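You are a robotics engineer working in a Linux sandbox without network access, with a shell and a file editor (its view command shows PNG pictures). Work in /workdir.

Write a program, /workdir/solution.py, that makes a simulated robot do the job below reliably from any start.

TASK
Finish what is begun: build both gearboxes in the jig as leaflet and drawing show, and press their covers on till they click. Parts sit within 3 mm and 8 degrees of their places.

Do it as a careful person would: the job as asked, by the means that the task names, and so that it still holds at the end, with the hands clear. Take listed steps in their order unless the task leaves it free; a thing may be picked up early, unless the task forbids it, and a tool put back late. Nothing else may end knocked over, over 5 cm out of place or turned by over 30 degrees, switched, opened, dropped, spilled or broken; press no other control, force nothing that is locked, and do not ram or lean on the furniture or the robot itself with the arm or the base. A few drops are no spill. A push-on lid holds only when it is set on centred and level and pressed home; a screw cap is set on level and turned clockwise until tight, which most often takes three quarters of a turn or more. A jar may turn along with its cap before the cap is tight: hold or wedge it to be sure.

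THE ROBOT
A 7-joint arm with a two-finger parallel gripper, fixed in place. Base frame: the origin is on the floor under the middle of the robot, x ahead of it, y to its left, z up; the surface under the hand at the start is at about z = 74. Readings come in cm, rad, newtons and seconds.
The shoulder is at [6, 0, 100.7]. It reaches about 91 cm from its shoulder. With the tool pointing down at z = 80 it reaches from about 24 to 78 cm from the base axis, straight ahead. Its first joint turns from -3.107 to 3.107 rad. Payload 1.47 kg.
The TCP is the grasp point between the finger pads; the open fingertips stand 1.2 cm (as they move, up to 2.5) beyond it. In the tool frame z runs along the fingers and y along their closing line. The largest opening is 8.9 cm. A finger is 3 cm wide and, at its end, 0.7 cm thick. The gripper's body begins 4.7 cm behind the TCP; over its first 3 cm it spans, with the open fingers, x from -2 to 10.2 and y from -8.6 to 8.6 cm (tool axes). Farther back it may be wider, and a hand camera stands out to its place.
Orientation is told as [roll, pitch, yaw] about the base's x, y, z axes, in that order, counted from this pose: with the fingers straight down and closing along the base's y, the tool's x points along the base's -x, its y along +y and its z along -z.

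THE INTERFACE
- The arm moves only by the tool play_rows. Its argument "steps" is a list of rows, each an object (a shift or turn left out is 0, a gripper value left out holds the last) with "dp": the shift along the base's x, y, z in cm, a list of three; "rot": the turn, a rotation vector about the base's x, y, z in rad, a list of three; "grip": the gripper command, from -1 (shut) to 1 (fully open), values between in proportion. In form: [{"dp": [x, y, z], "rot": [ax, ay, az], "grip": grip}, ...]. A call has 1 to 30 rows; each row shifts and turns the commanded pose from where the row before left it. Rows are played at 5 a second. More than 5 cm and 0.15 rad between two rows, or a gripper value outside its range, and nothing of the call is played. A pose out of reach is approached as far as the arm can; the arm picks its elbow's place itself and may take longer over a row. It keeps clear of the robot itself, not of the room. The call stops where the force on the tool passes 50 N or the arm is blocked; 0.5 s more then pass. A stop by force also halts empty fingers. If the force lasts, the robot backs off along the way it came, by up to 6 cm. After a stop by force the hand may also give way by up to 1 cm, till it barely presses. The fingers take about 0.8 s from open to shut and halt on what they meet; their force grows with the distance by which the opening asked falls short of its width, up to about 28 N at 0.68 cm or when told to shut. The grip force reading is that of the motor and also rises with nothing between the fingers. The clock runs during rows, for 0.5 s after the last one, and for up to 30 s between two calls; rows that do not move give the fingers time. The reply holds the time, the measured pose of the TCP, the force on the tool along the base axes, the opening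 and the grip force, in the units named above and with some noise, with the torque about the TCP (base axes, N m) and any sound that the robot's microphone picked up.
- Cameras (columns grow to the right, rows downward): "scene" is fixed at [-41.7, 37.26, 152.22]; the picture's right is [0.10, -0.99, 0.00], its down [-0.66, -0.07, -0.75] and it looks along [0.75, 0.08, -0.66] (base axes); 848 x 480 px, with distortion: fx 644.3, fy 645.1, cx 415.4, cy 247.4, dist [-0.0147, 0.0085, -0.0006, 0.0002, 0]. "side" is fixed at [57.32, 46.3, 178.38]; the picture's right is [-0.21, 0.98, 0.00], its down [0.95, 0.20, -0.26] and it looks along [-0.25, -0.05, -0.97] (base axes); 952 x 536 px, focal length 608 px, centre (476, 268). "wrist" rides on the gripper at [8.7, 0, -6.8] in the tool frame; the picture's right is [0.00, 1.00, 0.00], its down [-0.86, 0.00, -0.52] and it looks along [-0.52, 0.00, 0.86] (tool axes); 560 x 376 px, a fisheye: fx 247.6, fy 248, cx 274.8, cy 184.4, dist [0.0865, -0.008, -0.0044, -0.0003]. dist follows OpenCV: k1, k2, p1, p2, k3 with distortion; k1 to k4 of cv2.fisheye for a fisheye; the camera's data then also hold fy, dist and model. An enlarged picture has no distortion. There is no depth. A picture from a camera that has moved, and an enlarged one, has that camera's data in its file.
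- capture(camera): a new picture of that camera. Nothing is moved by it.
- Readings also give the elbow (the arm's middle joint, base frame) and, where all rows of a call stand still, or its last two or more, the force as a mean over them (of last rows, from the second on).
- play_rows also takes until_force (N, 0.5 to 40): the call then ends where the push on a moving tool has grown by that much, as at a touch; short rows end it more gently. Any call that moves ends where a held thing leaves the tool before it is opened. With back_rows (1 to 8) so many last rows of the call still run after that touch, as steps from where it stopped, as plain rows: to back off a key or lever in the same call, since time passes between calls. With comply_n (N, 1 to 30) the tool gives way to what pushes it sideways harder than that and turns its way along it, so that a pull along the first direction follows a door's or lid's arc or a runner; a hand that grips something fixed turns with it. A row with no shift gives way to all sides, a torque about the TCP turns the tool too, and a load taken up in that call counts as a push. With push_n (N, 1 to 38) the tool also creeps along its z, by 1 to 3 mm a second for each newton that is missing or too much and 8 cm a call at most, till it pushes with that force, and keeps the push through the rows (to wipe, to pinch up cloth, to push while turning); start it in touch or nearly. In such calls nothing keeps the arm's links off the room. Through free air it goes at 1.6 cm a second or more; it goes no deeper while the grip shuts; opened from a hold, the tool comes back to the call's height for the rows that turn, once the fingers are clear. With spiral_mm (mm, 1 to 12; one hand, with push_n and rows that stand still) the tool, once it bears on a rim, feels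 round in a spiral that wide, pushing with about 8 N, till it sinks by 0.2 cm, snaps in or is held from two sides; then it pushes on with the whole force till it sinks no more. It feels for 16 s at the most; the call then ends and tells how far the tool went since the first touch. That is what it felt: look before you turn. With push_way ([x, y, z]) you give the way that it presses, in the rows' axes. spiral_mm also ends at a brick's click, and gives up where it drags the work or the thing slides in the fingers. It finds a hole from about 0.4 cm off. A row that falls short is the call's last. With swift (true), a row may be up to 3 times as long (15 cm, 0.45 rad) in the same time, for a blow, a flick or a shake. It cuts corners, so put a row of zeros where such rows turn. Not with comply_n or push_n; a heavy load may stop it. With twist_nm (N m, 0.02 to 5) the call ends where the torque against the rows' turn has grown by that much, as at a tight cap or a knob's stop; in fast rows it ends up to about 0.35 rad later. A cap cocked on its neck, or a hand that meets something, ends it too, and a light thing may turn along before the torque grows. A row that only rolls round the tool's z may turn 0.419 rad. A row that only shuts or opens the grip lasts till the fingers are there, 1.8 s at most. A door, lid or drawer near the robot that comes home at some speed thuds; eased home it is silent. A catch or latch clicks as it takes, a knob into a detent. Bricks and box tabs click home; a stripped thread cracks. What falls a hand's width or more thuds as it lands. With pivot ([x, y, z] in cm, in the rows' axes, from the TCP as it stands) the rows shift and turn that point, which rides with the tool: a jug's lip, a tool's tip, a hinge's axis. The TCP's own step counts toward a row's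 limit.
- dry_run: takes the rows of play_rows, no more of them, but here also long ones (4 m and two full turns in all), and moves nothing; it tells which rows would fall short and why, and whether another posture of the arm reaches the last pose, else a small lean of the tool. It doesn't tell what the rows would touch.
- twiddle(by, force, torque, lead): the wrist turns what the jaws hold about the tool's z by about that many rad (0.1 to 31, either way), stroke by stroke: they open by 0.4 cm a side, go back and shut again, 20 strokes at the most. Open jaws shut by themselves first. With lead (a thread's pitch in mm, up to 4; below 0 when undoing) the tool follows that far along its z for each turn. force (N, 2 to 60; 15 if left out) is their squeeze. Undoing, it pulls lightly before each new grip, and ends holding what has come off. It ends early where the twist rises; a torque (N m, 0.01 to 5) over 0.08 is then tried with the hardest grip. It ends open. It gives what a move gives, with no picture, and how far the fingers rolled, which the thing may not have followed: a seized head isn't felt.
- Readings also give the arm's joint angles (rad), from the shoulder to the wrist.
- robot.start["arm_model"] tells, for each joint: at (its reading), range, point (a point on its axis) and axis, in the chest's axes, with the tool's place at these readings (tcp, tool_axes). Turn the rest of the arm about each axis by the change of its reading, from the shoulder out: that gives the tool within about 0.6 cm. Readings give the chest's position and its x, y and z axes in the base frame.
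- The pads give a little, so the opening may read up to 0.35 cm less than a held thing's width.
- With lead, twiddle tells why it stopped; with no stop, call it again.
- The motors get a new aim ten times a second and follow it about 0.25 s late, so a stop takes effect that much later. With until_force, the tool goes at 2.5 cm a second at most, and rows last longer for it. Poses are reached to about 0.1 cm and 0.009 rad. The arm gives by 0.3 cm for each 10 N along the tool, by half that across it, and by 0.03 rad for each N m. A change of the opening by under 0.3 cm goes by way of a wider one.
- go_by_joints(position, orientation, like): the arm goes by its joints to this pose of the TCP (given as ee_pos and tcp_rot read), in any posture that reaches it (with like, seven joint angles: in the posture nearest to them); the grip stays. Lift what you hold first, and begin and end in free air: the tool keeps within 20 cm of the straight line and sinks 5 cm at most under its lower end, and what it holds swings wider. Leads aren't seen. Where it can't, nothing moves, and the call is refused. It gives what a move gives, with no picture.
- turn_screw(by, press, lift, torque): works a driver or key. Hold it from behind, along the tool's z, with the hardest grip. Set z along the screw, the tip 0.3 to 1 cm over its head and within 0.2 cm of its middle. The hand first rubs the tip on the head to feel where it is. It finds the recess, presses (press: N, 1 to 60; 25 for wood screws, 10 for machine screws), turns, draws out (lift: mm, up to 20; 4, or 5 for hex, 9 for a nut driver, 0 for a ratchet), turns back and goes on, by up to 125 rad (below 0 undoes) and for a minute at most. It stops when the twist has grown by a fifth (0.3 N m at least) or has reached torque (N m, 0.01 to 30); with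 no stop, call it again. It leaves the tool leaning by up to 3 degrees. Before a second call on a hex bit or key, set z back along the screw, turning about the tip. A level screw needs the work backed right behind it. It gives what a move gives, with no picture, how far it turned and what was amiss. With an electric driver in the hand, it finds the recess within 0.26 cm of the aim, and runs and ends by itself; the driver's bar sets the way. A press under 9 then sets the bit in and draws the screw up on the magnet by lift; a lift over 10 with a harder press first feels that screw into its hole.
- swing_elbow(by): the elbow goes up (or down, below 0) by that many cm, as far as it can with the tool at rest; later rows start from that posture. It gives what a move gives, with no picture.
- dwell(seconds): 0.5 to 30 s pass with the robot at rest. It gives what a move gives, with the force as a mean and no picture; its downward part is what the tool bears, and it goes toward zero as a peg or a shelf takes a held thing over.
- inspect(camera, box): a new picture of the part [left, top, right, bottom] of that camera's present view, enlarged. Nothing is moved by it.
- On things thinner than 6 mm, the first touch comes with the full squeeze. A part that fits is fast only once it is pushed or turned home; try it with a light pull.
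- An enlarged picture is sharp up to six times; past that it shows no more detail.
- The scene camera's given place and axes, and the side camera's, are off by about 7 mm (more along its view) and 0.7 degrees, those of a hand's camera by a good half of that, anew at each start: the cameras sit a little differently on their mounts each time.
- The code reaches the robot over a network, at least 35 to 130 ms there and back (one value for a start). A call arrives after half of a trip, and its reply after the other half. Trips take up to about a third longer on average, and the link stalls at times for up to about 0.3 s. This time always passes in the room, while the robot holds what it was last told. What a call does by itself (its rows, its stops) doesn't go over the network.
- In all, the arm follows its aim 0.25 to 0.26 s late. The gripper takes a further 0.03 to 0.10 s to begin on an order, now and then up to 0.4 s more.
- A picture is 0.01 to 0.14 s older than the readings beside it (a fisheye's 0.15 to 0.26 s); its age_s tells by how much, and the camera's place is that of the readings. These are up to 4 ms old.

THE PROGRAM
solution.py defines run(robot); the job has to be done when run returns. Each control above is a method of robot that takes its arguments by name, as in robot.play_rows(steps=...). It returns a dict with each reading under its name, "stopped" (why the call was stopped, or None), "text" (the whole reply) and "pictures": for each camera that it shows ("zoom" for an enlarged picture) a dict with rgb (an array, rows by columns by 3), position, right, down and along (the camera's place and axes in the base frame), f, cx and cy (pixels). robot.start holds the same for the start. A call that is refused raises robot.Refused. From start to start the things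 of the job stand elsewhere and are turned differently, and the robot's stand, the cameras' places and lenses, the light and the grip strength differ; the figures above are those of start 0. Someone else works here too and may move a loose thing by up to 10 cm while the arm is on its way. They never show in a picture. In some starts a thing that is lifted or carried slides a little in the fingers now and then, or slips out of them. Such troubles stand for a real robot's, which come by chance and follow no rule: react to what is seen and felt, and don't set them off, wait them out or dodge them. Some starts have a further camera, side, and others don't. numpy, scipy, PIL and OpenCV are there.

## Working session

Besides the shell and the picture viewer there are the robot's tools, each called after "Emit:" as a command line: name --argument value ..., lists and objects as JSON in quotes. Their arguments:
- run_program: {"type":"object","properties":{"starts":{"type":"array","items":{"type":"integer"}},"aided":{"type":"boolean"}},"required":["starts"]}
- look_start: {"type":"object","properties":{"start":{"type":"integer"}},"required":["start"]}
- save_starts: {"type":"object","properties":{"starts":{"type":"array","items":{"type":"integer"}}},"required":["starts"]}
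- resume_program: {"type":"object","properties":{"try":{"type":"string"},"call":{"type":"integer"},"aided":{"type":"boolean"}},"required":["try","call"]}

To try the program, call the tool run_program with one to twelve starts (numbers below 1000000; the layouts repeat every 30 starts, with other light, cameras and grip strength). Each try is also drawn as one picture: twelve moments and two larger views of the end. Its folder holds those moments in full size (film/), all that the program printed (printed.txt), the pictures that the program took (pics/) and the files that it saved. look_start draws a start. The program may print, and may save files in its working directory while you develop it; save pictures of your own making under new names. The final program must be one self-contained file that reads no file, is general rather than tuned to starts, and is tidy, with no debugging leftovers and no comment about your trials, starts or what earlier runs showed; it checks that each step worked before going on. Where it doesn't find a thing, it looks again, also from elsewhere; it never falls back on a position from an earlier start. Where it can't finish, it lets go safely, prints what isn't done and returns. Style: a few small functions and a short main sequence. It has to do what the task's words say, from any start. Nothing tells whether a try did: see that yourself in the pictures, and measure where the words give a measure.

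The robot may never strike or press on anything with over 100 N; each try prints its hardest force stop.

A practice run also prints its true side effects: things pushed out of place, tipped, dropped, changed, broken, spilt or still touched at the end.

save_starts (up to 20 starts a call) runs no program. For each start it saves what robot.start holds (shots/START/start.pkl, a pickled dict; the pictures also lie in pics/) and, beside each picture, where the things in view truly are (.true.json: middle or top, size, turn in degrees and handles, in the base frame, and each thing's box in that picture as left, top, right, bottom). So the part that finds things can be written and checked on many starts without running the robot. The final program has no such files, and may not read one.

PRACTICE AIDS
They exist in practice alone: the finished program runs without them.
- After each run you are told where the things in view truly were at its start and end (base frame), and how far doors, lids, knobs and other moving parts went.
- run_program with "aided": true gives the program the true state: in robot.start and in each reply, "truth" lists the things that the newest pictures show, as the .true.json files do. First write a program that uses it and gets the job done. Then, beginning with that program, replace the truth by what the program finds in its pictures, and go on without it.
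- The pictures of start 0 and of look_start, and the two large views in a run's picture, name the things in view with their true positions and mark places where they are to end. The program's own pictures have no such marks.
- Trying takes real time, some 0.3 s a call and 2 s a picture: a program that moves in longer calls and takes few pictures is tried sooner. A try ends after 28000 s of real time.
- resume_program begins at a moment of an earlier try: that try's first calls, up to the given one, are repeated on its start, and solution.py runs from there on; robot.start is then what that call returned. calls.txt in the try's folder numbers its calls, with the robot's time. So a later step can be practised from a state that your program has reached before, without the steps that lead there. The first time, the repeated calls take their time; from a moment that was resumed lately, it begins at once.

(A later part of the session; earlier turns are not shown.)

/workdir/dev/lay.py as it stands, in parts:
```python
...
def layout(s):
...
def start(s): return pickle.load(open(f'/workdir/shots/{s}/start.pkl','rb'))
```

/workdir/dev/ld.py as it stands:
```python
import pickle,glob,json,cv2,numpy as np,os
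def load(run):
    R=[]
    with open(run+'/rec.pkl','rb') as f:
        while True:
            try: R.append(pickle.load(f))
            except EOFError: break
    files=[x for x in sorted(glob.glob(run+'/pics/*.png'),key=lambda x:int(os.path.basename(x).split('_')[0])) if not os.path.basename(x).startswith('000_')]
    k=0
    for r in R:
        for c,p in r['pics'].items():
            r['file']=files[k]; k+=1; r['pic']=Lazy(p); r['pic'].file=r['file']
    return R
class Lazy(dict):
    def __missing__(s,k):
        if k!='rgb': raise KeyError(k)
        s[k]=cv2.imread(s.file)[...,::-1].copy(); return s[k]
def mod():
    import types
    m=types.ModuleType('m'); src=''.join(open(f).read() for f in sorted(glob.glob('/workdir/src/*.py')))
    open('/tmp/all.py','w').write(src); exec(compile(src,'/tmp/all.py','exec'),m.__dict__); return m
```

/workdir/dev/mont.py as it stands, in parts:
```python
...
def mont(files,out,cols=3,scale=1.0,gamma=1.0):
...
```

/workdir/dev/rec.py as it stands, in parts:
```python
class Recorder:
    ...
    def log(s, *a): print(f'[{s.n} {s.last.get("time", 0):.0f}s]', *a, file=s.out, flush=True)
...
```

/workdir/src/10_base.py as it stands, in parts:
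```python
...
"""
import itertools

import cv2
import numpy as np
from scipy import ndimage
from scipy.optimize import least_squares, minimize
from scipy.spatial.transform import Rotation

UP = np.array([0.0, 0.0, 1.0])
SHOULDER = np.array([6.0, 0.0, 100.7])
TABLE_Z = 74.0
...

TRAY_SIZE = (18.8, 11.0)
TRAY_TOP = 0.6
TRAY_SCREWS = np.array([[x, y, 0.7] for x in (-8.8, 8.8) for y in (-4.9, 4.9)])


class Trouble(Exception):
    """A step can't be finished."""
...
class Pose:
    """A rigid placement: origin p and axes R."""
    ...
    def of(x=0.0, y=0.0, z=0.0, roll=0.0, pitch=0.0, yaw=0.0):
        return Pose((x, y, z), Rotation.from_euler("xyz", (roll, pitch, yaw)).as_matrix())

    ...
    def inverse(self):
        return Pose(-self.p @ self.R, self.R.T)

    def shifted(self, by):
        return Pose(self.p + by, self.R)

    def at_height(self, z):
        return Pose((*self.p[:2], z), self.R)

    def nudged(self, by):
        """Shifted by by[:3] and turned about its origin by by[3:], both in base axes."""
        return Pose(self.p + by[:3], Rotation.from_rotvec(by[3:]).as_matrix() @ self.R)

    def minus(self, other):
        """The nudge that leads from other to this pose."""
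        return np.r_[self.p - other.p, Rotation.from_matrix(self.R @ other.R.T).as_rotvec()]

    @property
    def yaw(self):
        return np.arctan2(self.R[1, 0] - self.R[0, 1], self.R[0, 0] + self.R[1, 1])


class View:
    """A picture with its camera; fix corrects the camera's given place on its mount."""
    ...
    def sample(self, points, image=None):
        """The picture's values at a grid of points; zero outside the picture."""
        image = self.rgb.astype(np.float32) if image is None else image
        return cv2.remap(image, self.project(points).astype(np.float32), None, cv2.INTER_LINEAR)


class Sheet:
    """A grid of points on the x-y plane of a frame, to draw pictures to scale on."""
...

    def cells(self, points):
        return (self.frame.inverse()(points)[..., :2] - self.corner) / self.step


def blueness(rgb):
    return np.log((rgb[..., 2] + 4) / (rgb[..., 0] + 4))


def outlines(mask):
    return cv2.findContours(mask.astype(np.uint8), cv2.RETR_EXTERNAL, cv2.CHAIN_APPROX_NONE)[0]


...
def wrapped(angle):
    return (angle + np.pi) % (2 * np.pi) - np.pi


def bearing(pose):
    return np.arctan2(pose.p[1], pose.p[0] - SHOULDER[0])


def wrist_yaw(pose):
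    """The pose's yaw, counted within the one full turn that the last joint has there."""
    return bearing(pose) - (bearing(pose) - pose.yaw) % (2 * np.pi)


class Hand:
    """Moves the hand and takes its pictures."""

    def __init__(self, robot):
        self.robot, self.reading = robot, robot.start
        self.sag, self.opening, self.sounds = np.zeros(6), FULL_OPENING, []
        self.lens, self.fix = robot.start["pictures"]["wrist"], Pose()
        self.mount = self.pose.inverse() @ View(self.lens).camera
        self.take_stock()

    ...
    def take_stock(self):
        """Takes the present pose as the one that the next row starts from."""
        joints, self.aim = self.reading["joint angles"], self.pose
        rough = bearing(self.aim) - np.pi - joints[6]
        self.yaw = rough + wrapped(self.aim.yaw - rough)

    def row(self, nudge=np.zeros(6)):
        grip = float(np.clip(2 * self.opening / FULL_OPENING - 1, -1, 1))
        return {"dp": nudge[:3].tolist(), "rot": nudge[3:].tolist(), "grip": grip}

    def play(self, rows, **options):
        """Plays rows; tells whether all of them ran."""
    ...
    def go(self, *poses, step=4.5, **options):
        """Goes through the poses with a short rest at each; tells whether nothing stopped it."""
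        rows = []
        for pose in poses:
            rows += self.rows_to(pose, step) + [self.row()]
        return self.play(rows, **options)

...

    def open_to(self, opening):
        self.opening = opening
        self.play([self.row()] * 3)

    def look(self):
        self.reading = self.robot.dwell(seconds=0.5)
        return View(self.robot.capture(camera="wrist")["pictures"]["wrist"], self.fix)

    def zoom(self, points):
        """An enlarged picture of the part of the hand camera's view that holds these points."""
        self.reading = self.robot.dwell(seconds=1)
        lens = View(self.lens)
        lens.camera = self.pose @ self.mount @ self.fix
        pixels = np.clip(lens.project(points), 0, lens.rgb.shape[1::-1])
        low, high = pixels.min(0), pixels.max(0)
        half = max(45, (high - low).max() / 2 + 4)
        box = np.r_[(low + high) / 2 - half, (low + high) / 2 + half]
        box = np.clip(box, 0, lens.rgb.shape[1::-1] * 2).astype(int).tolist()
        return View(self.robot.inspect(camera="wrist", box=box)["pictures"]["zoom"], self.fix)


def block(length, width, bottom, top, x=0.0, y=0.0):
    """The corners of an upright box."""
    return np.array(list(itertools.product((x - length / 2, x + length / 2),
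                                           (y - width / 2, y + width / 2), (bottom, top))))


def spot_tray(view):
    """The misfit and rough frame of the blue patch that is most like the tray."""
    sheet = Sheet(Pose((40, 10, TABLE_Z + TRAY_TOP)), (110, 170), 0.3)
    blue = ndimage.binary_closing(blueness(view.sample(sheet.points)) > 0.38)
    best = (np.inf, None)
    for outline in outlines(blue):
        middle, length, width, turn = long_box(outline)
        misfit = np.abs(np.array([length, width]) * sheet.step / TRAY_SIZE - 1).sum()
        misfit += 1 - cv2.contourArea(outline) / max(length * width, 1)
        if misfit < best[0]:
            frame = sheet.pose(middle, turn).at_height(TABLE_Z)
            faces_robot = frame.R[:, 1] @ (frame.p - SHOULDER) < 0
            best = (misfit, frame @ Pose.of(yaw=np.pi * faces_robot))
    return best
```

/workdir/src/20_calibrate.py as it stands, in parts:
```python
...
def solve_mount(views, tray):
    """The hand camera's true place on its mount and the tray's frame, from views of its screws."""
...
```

View /workdir/v/a.jpg

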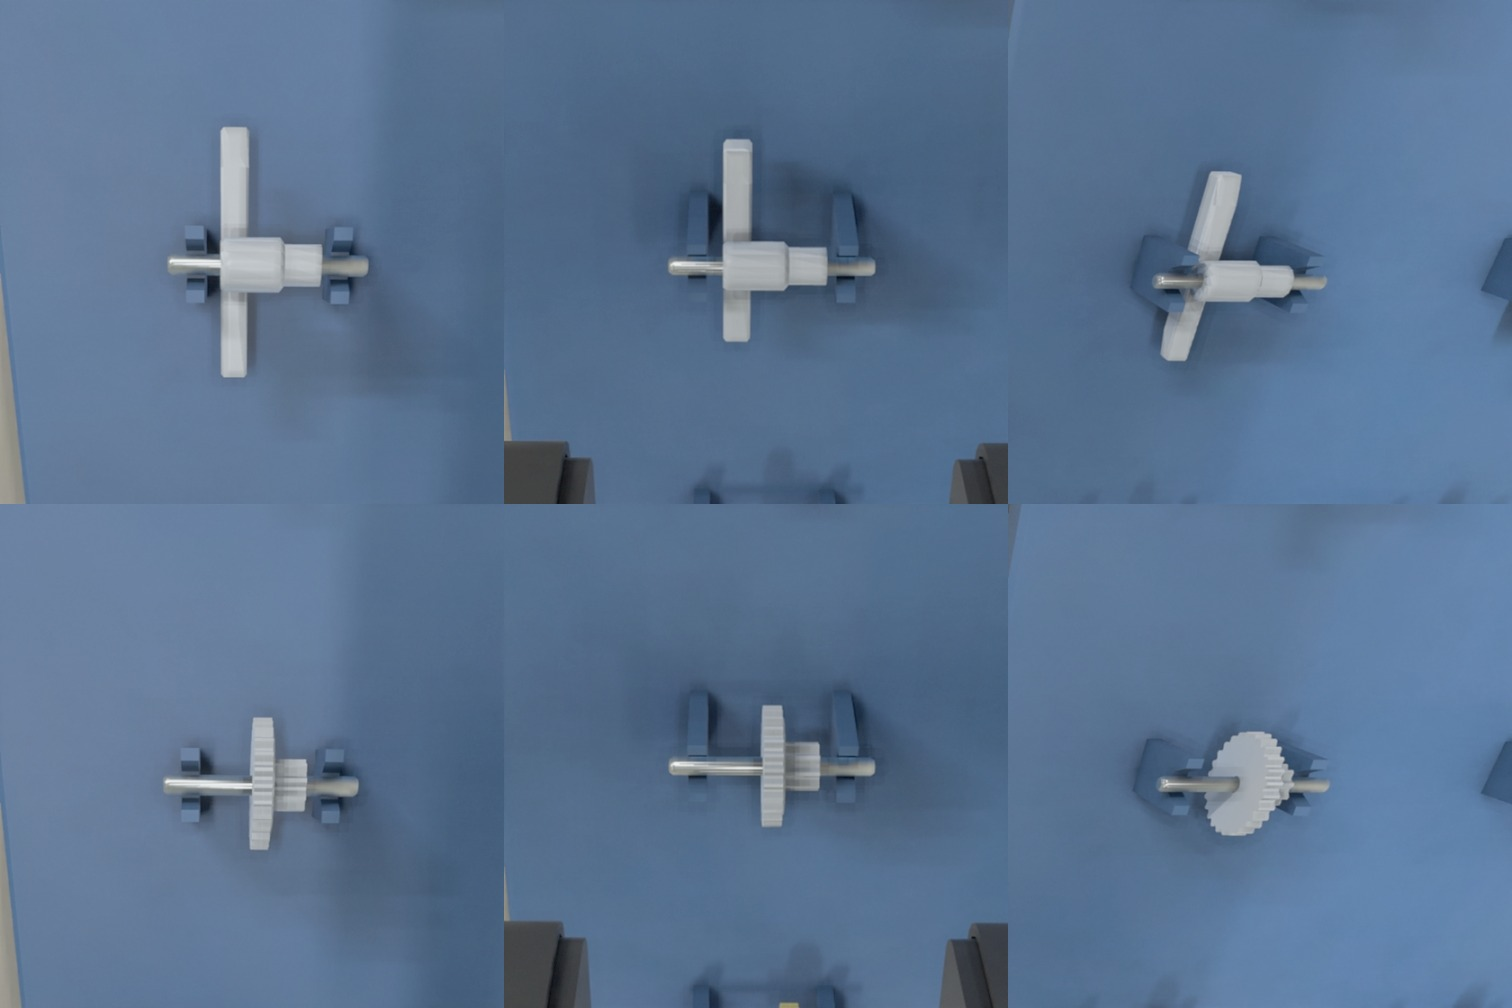

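```bash
cd /workdir && cp -r src src_old && python3 - <<'E'
p='/workdir/src/10_base.py'; s=open(p).read()
s=s.replace("from scipy.optimize import least_squares, minimize\n","from scipy.optimize import least_squares, minimize\nfrom scipy.spatial import ConvexHull\n")
s=s.replace('''TRAY_SIZE = (18.8, 11.0)
TRAY_TOP = 0.6
TRAY_SCREWS = np.array([[x, y, 0.7] for x in (-8.8, 8.8) for y in (-4.9, 4.9)])
''','''CRUISE_Z = 80.5
ATTEMPTS = 10
''')
i=s.index("def block("); s=s[:i].rstrip()+"\n"
s=s.replace('''    @property
    def yaw(self):''','''    def backed(self, by):
        """Shifted along its own z."""
        return self.shifted(by * self.R[:, 2])

    @property
    def yaw(self):''')
s=s.replace('''    def cells(self, points):
        return (self.frame.inverse()(points)[..., :2] - self.corner) / self.step
''','''    def cells(self, points):
        return ((points - self.frame.p) @ self.frame.R[:, :2] - self.corner) / self.step

    def read(self, values, points):
        """Of the values that the cells hold, those under the points."""
        cells = np.clip(self.cells(points).round().astype(int), 0, np.subtract(values.shape[::-1], 1))
        return values[cells[..., 1], cells[..., 0]]
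''')
s=s.replace('''class Hand:
''','''def in_reach(pose):
    """Whether the arm is long enough for the pose, and the last joint is well off its ends."""
    wrist = pose.backed(24.7).p - SHOULDER
    return (np.linalg.norm(wrist) < 71 and np.hypot(*wrist[:2]) > 22
            and abs(bearing(pose) - wrist_yaw(pose) - np.pi) < 2.6)


def leaning(point, angle):
    """A frame at the point whose z leans toward the robot, so that a hand in it reaches farther."""
    way = np.cross(point - SHOULDER, UP)
    return Pose(point).nudged(np.r_[0, 0, 0, angle * way / np.linalg.norm(way)])


class Hand:
''')
s=s.replace('''    def open_to(self, opening):
        self.opening = opening
        self.play([self.row()] * 3)
''','''    def feel_to(self, goal, force, step=0.4):
        """Goes slowly to goal, stopping at a touch; tells whether it got there."""
        return self.go(goal, step=step, until_force=force) or np.linalg.norm(self.pose.p - goal.p) < 0.12

    def open_to(self, opening, rows=3):
        self.opening = opening
        self.play([self.row()] * rows)

    def unwind(self):
        """Brings the elbow back over the line from shoulder to hand."""
        pose = self.aim
        joints = [bearing(pose), 0, 0, 2, 0, 1, bearing(pose) - wrist_yaw(pose) - np.pi]
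        with contextlib.suppress(self.robot.Refused):
            self.reading = self.robot.go_by_joints(
                position=pose.p.tolist(), orientation=Rotation.from_matrix(pose.R).as_euler("xyz").tolist(), like=joints)
        self.take_stock()
''')
s=s.replace("import itertools\n","import contextlib\nimport itertools\n")
s=s.replace("self.reading = self.robot.dwell(seconds=0.5)","self.reading = self.robot.dwell(seconds=1)")
open(p,'w').write(s)
E
cat > src/15_models.py <<'E'


# ---------------------------------------------------------------- the things

def box(x, y, z):
    """The corners of a box, from its spans."""
    return np.array(list(itertools.product(x, y, z)), float)


def drum(diameter, span, axis=1, flats=9.0):
    """The corners of a cylinder round the x or y axis, perhaps cut flat above and below."""
    angles = np.linspace(0, 2 * np.pi, 16, endpoint=False)
    ring = diameter / 2 * np.c_[np.cos(angles), np.sin(angles)]
    ring[:, 1] = np.clip(ring[:, 1], -flats / 2, flats / 2)
    return np.vstack([np.insert(ring, axis, end, axis=1) for end in span])


def axle(*hub):
    return [("steel", drum(0.18, (-1.1, hub[0]))), ("steel", drum(0.18, (hub[1], 1.1)))]


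def filled(corners, step):
    """Points all through a convex piece."""
    spans = [np.linspace(low, high, int((high - low) / step) + 2) for low, high in zip(corners.min(0), corners.max(0))]
    grid, faces = box(*spans), ConvexHull(corners).equations
    return np.vstack([corners, grid[(grid @ faces[:, :3].T + faces[:, 3]).max(1) < 1e-6]])


class Shape:
    """Convex pieces, each given by its colour and corners; the first is the most telling."""

    def __init__(self, *pieces):
        self.colours, self.pieces = zip(*pieces)
        self.corners = np.vstack(self.pieces)
        self.splits = np.cumsum([len(piece) for piece in self.pieces])[:-1]
        self.middles = np.array([piece.mean(0) for piece in self.pieces])
        self.radius = np.linalg.norm(self.corners, axis=1).max()


@dataclass
class Kind:
    """A sort of part. Its frame is that of its seat, which is given in the housing's frame."""
    name: str
    shape: Shape
    seat: tuple
    tips: tuple = (0, 0, -0.55)    # where the fingertips hold it on the way to its seat
    width: float = 2.2             # how wide it is there
    rolls: tuple = range(-60, 61, 20)    # how it may come to lie, in degrees about its x
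    pitches: tuple = (0,)                # and about its y
    on_axle: bool = True

    @property
    def round(self):
        return self.on_axle and len(self.pitches) == 1


@dataclass(eq=False)
class Thing:
    """A fixture or a part; a part that has fallen may lie anyhow near its pose."""
    shape: Shape
    pose: Pose
    kind: Kind = None
    fallen: bool = False


MOTOR = Kind("motor", Shape(
    ("blue", drum(1.94, (-1.38, -0.95), 0, 1.5)), ("blue", drum(0.9, (-1.58, -1.38), 0)),
    ("grey", drum(1.94, (-0.95, 0.95), 0, 1.5)), ("white", drum(0.55, (1.15, 1.58), 0))),
    (-3.85, 0, 1.85), (-0.3, 0, -0.25), 1.94, (0, 90), (0, -90), False)
CROWN = Kind("crown wheel", Shape(
    ("green", drum(1.4, (0.34, 0.6))), ("green", drum(0.5, (-0.6, 0.34))), *axle(-0.6, 0.6)), (-1.73, 0, 1.8))
PAWL = Kind("stop pawl", Shape(
    ("white", box((-1.25, 1.15), (-0.5, -0.22), (-0.55, -0.25))), ("white", drum(0.52, (-0.5, 0.15))),
    ("white", drum(0.4, (0.15, 0.58))), *axle(-0.5, 0.58)), (0.23, 0, 1.8),
    rolls=range(-50, 51, 25), pitches=(0, 30, 90, 155, 180, 205, 270, 330))
STEP = Kind("step wheel", Shape(
    ("white", drum(1.3, (-0.1, 0.12))), ("white", drum(0.52, (0.12, 0.52))), *axle(-0.1, 0.52)), (-0.76, 0, 1.8))
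CAM = Kind("cam wheel", Shape(
    ("yellow", drum(1.42, (0.2, 0.48))), ("yellow", drum(0.5, (-0.08, 0.2))), *axle(-0.08, 0.48)), (1.25, 0, 1.8))
RACK = Kind("rack", Shape(
    ("grey", box((-0.6, 1.9), (-0.075, 0.595), (-0.3, 0.15))), ("dark", box((-2.3, -0.6), (-0.075, 0.595), (-0.3, 0.15))),
    ("white", box((1.9, 2.3), (-0.05, 0.57), (-0.3, 0.15))), ("grey", box((1.15, 1.85), (-0.6, -0.075), (-0.3, 0.3)))),
    (4.31, 0, 1.4), (-0.6, 0.26, -0.15), 0.67, (0, 90, 180, 270), (0,), False)
COVER = Kind("cover", Shape(
    ("dark", box((-5.7, 2.08), (-1.3, 1.3), (-0.5, 0.5))), ("dark", box((2.08, 5.7), (-1, 1), (-0.5, 0.5)))),
    (0, 0, 2.5), (-0.5, 0, -0.15), 2.6, (0, 90), (0,), False)
LEAFLET_ORDER = (MOTOR, CROWN, PAWL, STEP, CAM, RACK, COVER)

HOUSING = Shape(*[("housing", box(*spans)) for spans in (
    ((-5.58, 2.08), (-1.3, 1.3), (1.97, 2)), ((2.08, 5.7), (-1, 1), (1.07, 1.1)),
    ((-5.7, -5.58), (-1.3, -1.05), (1.97, 2)), ((-5.7, -5.58), (1.05, 1.3), (1.97, 2)),
    ((2.08, 5.7), (0.78, 1), (1.1, 2)), ((2.08, 4.6), (-1, -0.78), (1.1, 2)))])
JIG_TOP = 2.0
POCKETS = (Pose.of(0, 2.2), Pose.of(0, -2.2))
JIG = Shape(*[("black", box((-5.8, 5.8), y, (1.9, JIG_TOP))) for y in ((0.85, 3.55), (-3.55, -0.85))],
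            *[("table", box((-5.8, 5.8), y, (1.9, JIG_TOP))) for y in ((3.55, 4.3), (-0.85, 0.85), (-4.3, -3.55))],
            *[("table", box(x, (-4.3, 4.3), (1.9, JIG_TOP))) for x in ((5.8, 6.5), (-6.5, -5.8))],
            *[("dark", box(x, (-1.15, 1.15), (0, 0.3))) for x in ((6.5, 8.7), (-8.7, -6.5))])

TRAY_SIZE = (18.8, 11.0)
TRAY_TOP = 0.6
TRAY_SCREWS = box((-8.8, 8.8), (-4.9, 4.9), (0.7,))
FORKS = [Pose(spot) for spot in box((-6.6, -2.2, 2.2, 6.6), (-2.4, 2.6), (1.6,))]
TRAY = Shape(("blue", box((-9.4, 9.4), (-5.5, 5.5), (0, TRAY_TOP))),
             *[("blue", fork(box((-0.38, 0.38), y, (-1, 0.25)))) for fork in FORKS for y in ((0.72, 0.9), (-0.9, -0.72))])

# Ranges of yellowness, greenness and brightness (logarithms, with the table's colour as the gauge).
COLOURS = {"table": ((0.13, 0.5), (-0.16, 0.04), (-2.0, 0.9)), "housing": ((-9, 0.22), (-9, 9), (-9, 9)),
           "white": ((-0.3, 0.13), (-0.1, 0.12), (-0.7, 9)), "steel": ((-0.35, 0.15), (-0.1, 0.15), (-1.1, 9)),
           "grey": ((-0.35, 0.14), (-0.1, 0.2), (-1.5, 9)), "dark": ((-0.35, 0.14), (-9, 9), (-9, 9)),
           "green": ((0.45, 9), (0.06, 9), (-1.6, 9)), "yellow": ((0.6, 9), (-0.3, 0.03), (-0.95, 9)),
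           "blue": ((-9, -0.95), (-9, 9), (-9, 9)), "black": ((-0.5, 0.3), (-9, 9), (-9, -1.1))}
COLOUR_BLUR = np.array([0.05, 0.04, 0.25], np.float32)
TABLE_TINT = np.array([1.1, 1.03, 0.92], np.float32)
TONE_AXES = np.array([[0.5, -1, 1 / 3], [1, 1, 1 / 3], [-1.5, 0, 1 / 3]], np.float32)
E
python3 - <<'E'
p='/workdir/src/10_base.py'; s=open(p).read()
s=s.replace("import itertools\n","import itertools\nfrom dataclasses import dataclass\n"); open(p,'w').write(s)
old=open('/workdir/src_old/10_base.py').read(); spot=old[old.index('def spot_tray'):]
p='/workdir/src/20_calibrate.py'; s=open(p).read()
s="\n\n# ---------------------------------------------------------------- the tray, and the camera's place on the hand\n\n"+spot.rstrip()+"\n"+s.rstrip()+'''


def find_tray(hand):
    """The tray's rough frame: from the pictures of the start, or else from looks round the table."""
    views = [View(picture) for picture in hand.robot.start["pictures"].values()]
    for angle in np.radians((45, 0, 75, -35)):
        misfit, tray = min(map(spot_tray, views), key=lambda pair: pair[0])
        if misfit < 1.2:
            hand.go(Pose(tray((0, -5, 0))).at_height(hand.aim.p[2]), tray @ Pose.of(3, -2, 18))
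            misfit, tray = spot_tray(hand.look())
            if misfit < 0.4:
                return tray
        hand.go(hand.aim.at_height(105), Pose.of(*SHOULDER[:2], yaw=angle) @ Pose.of(38, 0, 105, yaw=-np.pi / 2))
        views = [hand.look(), View(hand.robot.capture(camera="scene")["pictures"]["scene"])]
    raise Trouble("the tray of wheels wasn't found")


def calibrate(hand):
    """Looks at the tray's screws from both sides, corrects the hand camera, and gives the tray's frame."""
    tray, views = find_tray(hand), []
    for rise in (0, 2, 4):
        for yaw, way in ((np.pi, -1), (0, 1)):
            hand.go(Pose(tray((8, -8, 14)), hand.aim.R), tray @ Pose.of(8, -8, 14, yaw=yaw))
            for x, (ahead, height) in itertools.product((-8.8 * way, 8.8 * way), ((0, 11), (6, 7))):
                hand.go(tray @ Pose.of(x + way * ahead, -1, height + rise, yaw=yaw))
                views.append(hand.zoom(tray(box((x - 0.8, x + 0.8), (-5.8, 5.8), (TRAY_TOP,)))))
        solution = solve_mount(views, tray)
        if solution:
            hand.fix, tray = solution
            return tray
    raise Trouble("the tray's screws weren't seen well enough to set the hand camera by")
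'''
open(p,'w').write(s)
E
cat > src/30_fit.py <<'E'


# ---------------------------------------------------------------- matching shapes to pictures

FLAT, FREE = [0, 1, 5], [0, 1, 2, 3, 4, 5]


class Sight:
    """A view drawn on a sheet, read as how well each cell matches a colour: -1 to 1, or 0 if it can't tell."""

    def __init__(self, view, sheet, table_colour):
        self.eye, self.sheet, self.maps = view.camera.p, sheet, {}
        rgb = view.sample(sheet.points)
        self.tones = np.log(rgb / table_colour * TABLE_TINT + 0.03) @ TONE_AXES
        rays = (sheet.points - self.eye) @ view.camera.R
        above_fingers = rays[..., 1] < 0.07 * rays[..., 2]
        self.seen = above_fingers & ndimage.binary_erosion(rgb.any(2))
        self.free = self.seen.copy()

    def __getitem__(self, colour):
        if colour not in self.maps:
            low, high = np.array(COLOURS[colour], np.float32).T
            margin = (np.minimum(self.tones - low, high - self.tones) / COLOUR_BLUR).min(2)
            self.maps[colour] = np.clip(margin, -np.float32(self.seen), np.float32(self.free))
        return self.maps[colour]

    def draw(self, shape, pose, border=0):
        """A window on the sheet and, in it, the number (from 1) of the piece that each cell shows."""
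        rays = pose(shape.corners) - self.eye
        cells = self.sheet.cells(self.eye + rays * (self.sheet.frame.p[2] - self.eye[2]) / rays[:, 2:])
        size = np.array(self.seen.shape[::-1])
        low = np.clip(cells.min(0) - border, 0, size - 1).astype(int)
        high = np.clip(cells.max(0) + border + 2, low + 1, size).astype(int)
        labels = np.zeros((high - low)[::-1], np.uint8)
        pieces = np.split(((cells - low) * 16).astype(np.int32), shape.splits)
        for piece in np.argsort(-np.linalg.norm(pose(shape.middles) - self.eye, axis=1)):
            cv2.fillConvexPoly(labels, cv2.convexHull(pieces[piece]), int(piece) + 1, cv2.LINE_8, 4)
        return np.s_[low[1]:high[1], low[0]:high[0]], labels

    def account_for(self, shape, pose):
        """Keeps the cells that show this thing from speaking for another."""
        window, labels = self.draw(shape, pose, 4)
        for piece, colour in enumerate(shape.colours, 1):
            shown = ndimage.binary_dilation(labels == piece, iterations=3) & (self[colour][window] > -0.9)
            self.free[window][shown] = False
        self.maps = {}

    def match(self, shape, pose):
        """The summed match of the cells that the shape covers at this pose."""
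        window, labels = self.draw(shape, pose)
        return sum(self[colour][window][labels == piece].sum() for piece, colour in enumerate(shape.colours, 1))

    def scan(self, shape, turn):
        """The pose with this turn at which the shape matches best, anywhere on the sheet."""
        pose = self.sheet.frame @ turn
        (rows, columns), labels = self.draw(shape, pose)
        colours = np.array(["", *shape.colours])[labels]
        answer = sum(cv2.filter2D(self[colour], -1, np.float32(colours == colour), borderType=cv2.BORDER_CONSTANT)
                     for colour in set(shape.colours))
        middle = [(span.start + span.stop) // 2 for span in (columns, rows)]
        return pose.shifted(self.sheet.pose(cv2.minMaxLoc(answer)[3]).p - self.sheet.pose(middle).p)


def likeness(sights, shape, pose):
    """About 1 if the colours are right all over the shape and stop at its outline."""
    sums = np.zeros(4)
    for sight in sights:
        window, labels = sight.draw(shape, pose, 8)
        rim = ndimage.binary_dilation(labels, iterations=7) & ~ndimage.binary_dilation(labels, iterations=3)
        sums += (sight.match(shape, pose), sight.seen[window][labels > 0].sum(),
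                 sight[shape.colours[0]][window][rim].sum(), sight.seen[window][rim].sum())
    return min(sums[0] / (sums[1] + 100), 0.3 - sums[2] / (sums[3] + 100))


def fit(sights, shape, pose, freedoms, reach, trials):
    """The match and the pose nearby at which the shape matches the sights best."""
    scale = np.eye(6)[freedoms] * np.r_[1, 1, 1, [1 / shape.radius] * 3]

    def misfit(x):
        return -sum(sight.match(shape, pose.nudged(x @ scale)) for sight in sights)

    simplex = np.vstack([np.zeros(len(scale)), reach * np.eye(len(scale))])
    result = minimize(misfit, simplex[0], method="Nelder-Mead",
                      options=dict(initial_simplex=simplex, maxfev=trials, xatol=0.004, fatol=np.inf))
    return -result.fun, pose.nudged(result.x @ scale)


def best_fit(sights, shape, guesses, freedoms):
    """Fits ever fewer of the guesses ever more finely."""
    fits = [(sum(sight.match(shape, pose) for sight in sights), pose) for pose in guesses]
    for keep, reach, trials in ((len(freedoms) ** 2, 0.3, 15), (3, -0.2, 30), (1, 0.1, 40), (1, -0.05, 40)):
        fits = sorted(fits, key=lambda pair: -pair[0])[:keep]
        fits = [fit(sights, shape, pose, freedoms, reach, trials * len(freedoms)) for _, pose in fits]
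    return fits[0][1]


def turns(rolls=(0,), pitches=(0,), step=20):
    """All the ways to lie with these rolls and pitches (in degrees)."""
    return [Pose.of(roll=roll, yaw=yaw) @ Pose.of(pitch=pitch)
            for roll, pitch, yaw in np.radians(box(rolls, pitches, range(0, 360, step)))]


def spot(sights, shape, ways, height):
    """Where, in views from afar, the shape most likely is."""
    guesses = [sight.scan(shape, way.shifted((height - sight.sheet.frame.p[2]) * UP)) for sight in sights for way in ways]
    pose = best_fit(sights, shape, guesses, FLAT)
    for sight in sights:
        sight.account_for(shape, pose)
    return pose
E
cat > src/40_bench.py <<'E'


# ---------------------------------------------------------------- what is where on the bench

BOARD_SLOPE = 1 / np.tan(np.radians(17))
CORRIDOR_Y = -5.0
CAMERA = np.array([-8.7, 0, 6.8])


def hand_points(opening, shut):
    """Points of the hand's underside, with all that the fingers sweep in shutting; the origin is at the tips."""
    side = np.vstack([box(np.linspace(-1.55, 1.55, 13), np.linspace(shut / 2, opening / 2 + 0.75, 8), (0, 0.3, 0.7, 1.2)),
                      box((-1.5, 0, 1.5), np.array([0, 0.6, 1.2]) + opening / 2, (2, 3)),
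                      box((-2, 0, 2), np.array([0, 1.5, 3, 4.5]) + opening / 2, (4.5, 7, 10)),
                      box((-10.7, -7, -4), (0, 3.5), (7, 10, 13)), box((-4.5, 0, 4.5), (0, 4.5), (10, 13)),
                      box((-6, 0, 6), (0, 6), (16, 22, 28))])
    return np.vstack([side, side * (1, -1, 1)])


class Bench:
    """Knows where things lie and how high they stand, and brings the hand there."""

    def __init__(self, hand):
        self.hand, self.tray = hand, calibrate(hand)
        self.plan = Sheet(self.tray @ Pose.of(20, -2), (130, 60), 0.1)
        self.things = [Thing(TRAY, self.tray)]
        views = self.sweep(range(-9, 60, 21), -7)
        self.map_table(views)
        sights = self.read_from_afar(views)
        self.jig = spot(sights, JIG, turns(step=15)[:12], TABLE_Z)
        self.things.append(Thing(JIG, self.jig))
        for kind in sorted(2 * LEAFLET_ORDER, key=lambda kind: -kind.shape.radius):
            pose = spot(sights, kind.shape, turns(step=15), resting_heights(kind)[0])
            self.things.append(Thing(kind.shape, pose, kind))
        self.housings = [self.find_housing(self.jig @ pocket) for pocket in POCKETS]

    def parts(self, kind):
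        return [thing for thing in self.things if thing.kind is kind]

    # -- room and ways

    def map_table(self, views):
        """Notes the table's colour and outline, and the boards that lean at its back."""
        strip = Sheet(self.tray @ Pose.of(0, -11), (20, 8), 0.2)
        colours = np.vstack([view.sample(strip.points).reshape(-1, 3) for view in views[:2]])
        self.table_colour = np.median(colours[colours.any(1)], 0)
        sights = [Sight(view, self.plan, self.table_colour) for view in views]
        wood, paper = (ndimage.binary_opening(sum(sight[colour] for sight in sights) > 0, np.ones((5, 60)))
                       for colour in ("table", "white"))
        top = cv2.convexHull(max(outlines(wood), key=cv2.contourArea))
        depth = np.cumsum(np.maximum.accumulate(paper & (self.plan.points @ self.tray.R[:, 1] > self.tray.p @ self.tray.R[:, 1])), 0)
        self.ground = np.float32(TABLE_Z + depth * self.plan.step * BOARD_SLOPE)
        self.on_table = (cv2.fillConvexPoly(np.zeros(wood.shape, np.uint8), top, 1) > 0) & (depth == 0)

    def relief(self, without):
        """The height of the highest thing over each cell of the plan."""
        heights = np.zeros_like(self.ground)
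        pieces = [thing.pose(piece) for thing in self.things if thing is not without for piece in thing.shape.pieces]
        for piece in sorted(pieces, key=lambda piece: piece[:, 2].max()):
            cv2.fillConvexPoly(heights, cv2.convexHull(self.plan.cells(piece).round().astype(np.int32)), piece[:, 2].max())
        return np.maximum(heights, self.ground)

    def headroom(self, points, heights):
        return (points[:, 2] - self.plan.read(heights, points)).min()

    def travel(self, goal, height=CRUISE_Z):
        """Goes over everything to above goal; it turns, and passes the boards, only well in front of them."""
        hand = self.hand
        ends = [pose.at_height(max(height, pose.p[2])) for pose in (hand.aim, goal)]
        depths = [self.tray.inverse()(pose.p)[1] for pose in ends]
        if abs(wrist_yaw(goal) - hand.yaw) > 0.3 or max(depths) > 3.5 and np.linalg.norm(ends[0].p - ends[1].p) > 10:
            ends[1:1] = [pose.shifted(min(0, CORRIDOR_Y - y) * self.tray.R[:, 1]) for pose, y in zip(ends, depths)]
        return hand.go(*ends)

    def go_to_view(self, poses):
        """Goes to the first of the poses, in a good posture of the arm."""
        hand = self.hand
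        if abs(hand.reading["joint angles"][2]) > 0.7:
            self.travel(self.tray @ Pose.of(np.clip(self.tray.inverse()(hand.aim.p)[0], 0, 35), -10, 16))
            hand.unwind()
        self.travel(poses[0])

    def viewpoints(self, target, height, angles):
        """Hand poses that show the target at these angles (ahead, aside) from under the camera."""
        body = hand_points(self.hand.opening + 1, 0) - 3 * UP
        eyes = [-CAMERA + height * np.r_[-np.tan(np.radians(pair)), 1] for pair in angles]
        for lean, rise, turn in itertools.product((0, 0.2, 0.4, 0.6), (1, 1.3), sorted(range(-6, 6), key=abs)):
            frame = leaning(target, lean) @ Pose.of(yaw=self.hand.yaw + turn * np.pi / 6)
            poses = [frame @ Pose((eye + CAMERA) * rise - CAMERA) for eye in eyes]
            if all(in_reach(pose) and self.headroom(pose(body), self.ground) > 3 for pose in poses):
                return poses
        return []

    # -- looking

    def sweep(self, xs, y):
        """Pictures of the table from high up, along its length."""
        views = []
        for x in xs:
            poses = [leaning(self.tray((x, y, 0)), lean) @ Pose.of(z=20, yaw=self.tray.yaw) for lean in (0, 0.15, 0.3)]
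            poses = [pose for pose in poses if in_reach(pose)]
            if poses:
                self.go_to_view(poses)
                views.append(self.hand.look())
        return views

    def read(self, view, sheet, without=None):
        """The view as a sight in which the known things, the boards and the floor are accounted for."""
        sight = Sight(view, sheet, self.table_colour)
        rays = sheet.points - sight.eye
        sight.free &= self.plan.read(self.on_table, sight.eye + rays * (TABLE_Z - sight.eye[2]) / rays[..., 2:])
        for thing in self.things[1:]:
            if thing is not without and not thing.fallen:
                sight.account_for(thing.shape, thing.pose)
        return sight

    def read_from_afar(self, views, without=None):
        sights = []
        for view in views:
            axis = view.camera((0, -6, 24)) - view.camera.p
            middle = view.camera.p + axis * (TABLE_Z + 1 - view.camera.p[2]) / axis[2]
            sights.append(self.read(view, Sheet(Pose(middle, self.tray.R), (44, 44), 0.1), without))
        return sights

    def close_up(self, target, frame, size, height, without=None):
        """Three sights of the target, on a sheet of this frame and size."""
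        sheet, sights = Sheet(frame.at_height(target[2]), size, 0.03), []
        poses = self.viewpoints(target, height, ((4, 0), (22, 15), (22, -15)))
        if poses:
            self.go_to_view(poses)
        for pose in poses:
            self.hand.go(pose)
            sights.append(self.read(self.hand.zoom(sheet.points[::20, ::20].reshape(-1, 3)), sheet, without))
        return sights

    def find_housing(self, pocket):
        sights = self.close_up(pocket((0, 0, JIG_TOP)), pocket, (14, 6), 15, self.things[1])
        pose = best_fit(sights, HOUSING, [pocket, pocket @ Pose.of(yaw=np.pi)], FLAT)
        if likeness(sights, HOUSING, pose) < 0.4:
            raise Trouble("a housing wasn't found in the jig")
        return pose
E
cat > dev/t_over.py <<'E'
import sys,time; sys.path.insert(0,'dev')
from ld import *; from mont import mont; from ov import *; from lay import *
np.set_printoptions(precision=2,suppress=True,linewidth=200)
m=mod(); ims=[]
NAME={'motor':'can motor','rack':'slide rack','cover':'housing cover'}
def rh(kind): return [74+(1.6 if kind.on_axle else -kind.shape.corners[:,2].min())]
for run in sys.argv[1:]:
    s=int(run.split('start')[1]); R=load(run); P=[r for r in R if 'file' in r]; T,J,yaw,u,v=layout(s)
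    if os.path.exists(run+'/cal.pkl'): fix,tray=cal(m,run)
    else: fix=m.Pose(); tray=m.Pose.of(*J[:2],74,yaw=np.radians(yaw))@m.Pose.of(-21.36,3.44)
    V=[m.View(r['pic'],fix) for r in P if r['tag']=='over']; t0=time.time()
    b=m.Bench.__new__(m.Bench); b.tray=tray; b.plan=m.Sheet(tray@m.Pose.of(20,-2),(130,60),.1); b.things=[m.Thing(m.TRAY,tray)]
    b.map_table(V); S=b.read_from_afar(V); t1=time.time()
    jig=m.spot(S,m.JIG,m.turns(step=15)[:12],74); b.things.append(m.Thing(m.JIG,jig)); out=[f'jig {np.linalg.norm((jig.p-J)[:2]):.2f}']
    for kind in sorted(2*m.LEAFLET_ORDER,key=lambda k:-k.shape.radius):
        p=m.spot(S,kind.shape,m.turns(step=15),rh(kind)[0]); b.things.append(m.Thing(kind.shape,p,kind))
        t=min([t for t in T if t['name']==NAME.get(kind.name,kind.name)],key=lambda t:np.linalg.norm(t['centre']-p.p))
        out.append(f"{kind.name[:4]} {np.linalg.norm((t['centre']-p.p)[:2]):.1f}/{np.degrees(m.wrapped(p.yaw-np.radians(t['yaw']))):.0f}")
    print(s,round(t1-t0),round(time.time()-t0),' '.join(out))
    W=[(m.Sight(v,b.plan,b.table_colour).seen,v.sample(b.plan.points)) for v in V]
    im=(sum(w[...,None]*x for w,x in W)/np.maximum(1,sum(w for w,x in W))[...,None]).astype(np.uint8)[...,::-1].copy()
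    cv2.drawContours(im,m.outlines(b.on_table),-1,(0,255,0),1)
    for th in b.things:
        for pc in th.shape.pieces: cv2.polylines(im,[cv2.convexHull(b.plan.cells(th.pose(pc)).round().astype(np.int32))],True,(0,0,255))
    ims.append(im[::-1,100:1200][30:])
mont(ims,'v/a.jpg',3,.55,.8)
E
python3 dev/t_over.py runs/014_* runs/009_*
```

```text
Still running in the background as job /tmp/bash_jobs.1000/66a71e04f229 (pid 3531).
```

View /workdir/v/a.jpg

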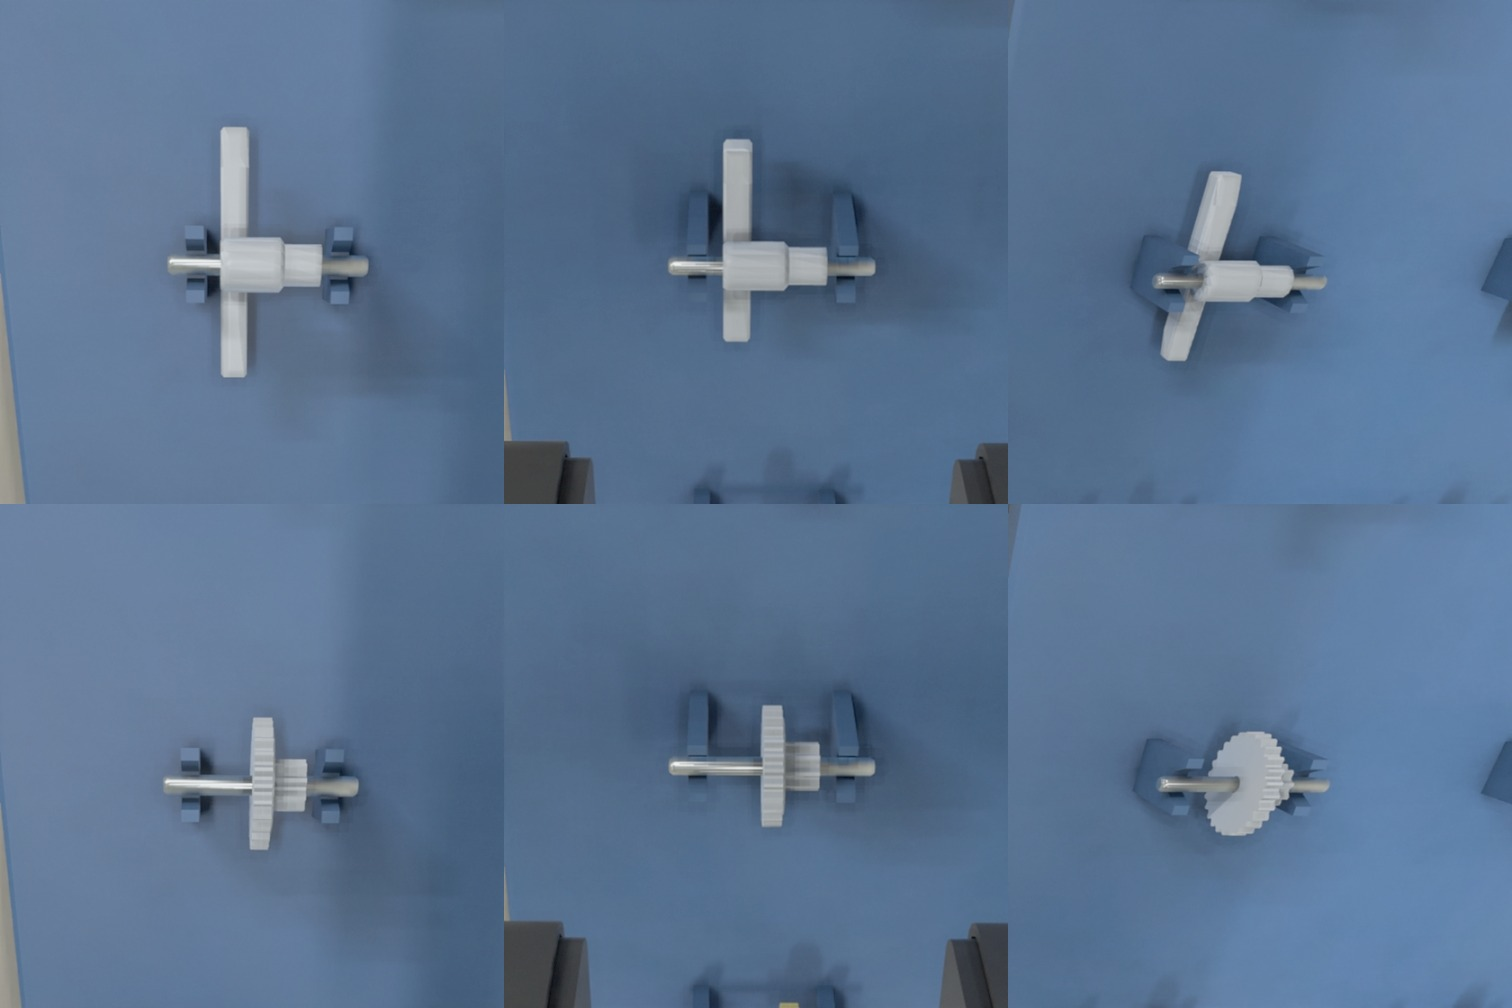

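```bash
cat /tmp/bash_jobs.1000/66a71e04f229/stdout /tmp/bash_jobs.1000/66a71e04f229/stderr
```

```text
13 4 65 jig 0.16 cove 0.1/1 cove 0.3/0 rack 0.1/-0 rack 0.2/1 moto 0.1/3 moto 0.3/1 stop 0.1/-0 stop 0.2/-1 crow 4.5/-89 step 0.1/-0 cam  16.2/-49 crow 0.4/11 step 0.2/1 cam  41.9/-180
19 3 65 jig 0.21 cove 0.2/-1 cove 30.0/-50 rack 0.0/-2 rack 24.5/-20 moto 0.1/3 moto 0.2/1 stop 26.1/-41 stop 34.2/-179 crow 4.5/-89 step 0.0/1 cam  9.7/89 crow 66.6/76 step 0.0/-0 cam  36.8/0
2 3 59 jig 0.20 cove 0.1/-0 cove 0.1/-0 rack 0.1/-0 rack 0.1/-1 moto 0.2/7 moto 0.2/2 stop 0.2/-1 stop 0.1/1 crow 29.7/30 step 0.1/-1 cam  36.7/0 crow 29.7/30 step 0.1/0 cam  36.7/0
4 3 54 jig 0.22 cove 0.1/-180 cove 0.4/-1 rack 0.1/2 rack 0.1/-2 moto 0.1/-2 moto 0.1/-6 stop 21.9/-166 stop 0.1/-1 crow 4.8/-90 step 0.1/1 cam  35.9/30 crow 24.8/45 step 4.5/-95 cam  35.9/30
0 3 68 jig 0.42 cove 1.1/-1 cove 1.1/1 rack 0.8/-0 rack 0.2/0 moto 1.1/5 moto 0.7/-4 stop 0.4/-0 stop 0.4/-0 crow 30.7/51 step 0.3/-2 cam  14.0/-1 crow 32.2/15 step 0.1/-2 cam  22.6/-5
12 3 55 jig 0.52 cove 0.5/-179 cove 0.5/-2 rack 0.3/-0 rack 0.4/-0 moto 0.3/4 moto 0.5/-175 stop 19.1/90 stop 0.4/2 crow 33.5/0 step 4.6/-90 cam  44.0/15 crow 33.5/0 step 0.5/-1 cam  44.0/15
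20 3 58 jig 0.29 cove 0.2/-1 cove 0.0/1 rack 0.1/0 rack 56.7/98 moto 0.2/-172 moto 0.1/-166 stop 23.2/-180 stop 0.1/1 crow 31.8/150 step 4.3/-91 cam  43.0/133 crow 32.3/89 step 0.2/1 cam  43.0/127
21 3 56 jig 0.36 cove 0.2/0 cove 0.8/-2 rack 0.3/-0 rack 0.1/0 moto 0.1/1 moto 0.2/4 stop 0.4/-2 stop 0.4/-1 crow 28.5/110 step 0.5/-1 cam  41.2/89 crow 30.4/15 step 6.7/-59 cam  41.3/90
22 3 55 jig 0.07 cove 0.2/0 cove 0.2/0 rack 0.1/-0 rack 0.1/1 moto 0.1/-4 moto 0.1/2 stop 0.1/-0 stop 0.1/1 crow 34.8/30 step 18.5/77 cam  18.1/-1 crow 34.8/30 step 0.1/-2 cam  42.7/0
24 2 53 jig 0.34 cove 0.1/-0 cove 0.3/0 rack 0.3/-1 rack 0.2/1 moto 0.2/-1 moto 46.7/-44 stop 0.0/0 stop 32.1/4 crow 77.6/15 step 4.4/93 cam  15.7/-2 crow 77.6/15 step 11.1/59 cam  4.3/35
27 2 74 jig 0.43 cove 0.3/0 cove 0.3/0 rack 0.4/-1 rack 0.2/1 moto 0.4/-6 moto 0.5/-178 stop 0.2/1 stop 0.3/1 crow 27.2/78 step 0.2/2 cam  40.1/64 crow 27.4/45 step 0.2/1 cam  40.3/65
9 3 74 jig 0.16 cove 0.5/1 cove 0.6/0 rack 0.3/0 rack 0.1/0 moto 0.5/-3 moto 0.0/-3 stop 0.1/2 stop 0.2/-0 crow 30.6/0 step 0.1/-1 cam  13.7/0 crow 30.6/0 step 0.2/-2 cam  40.7/73
```

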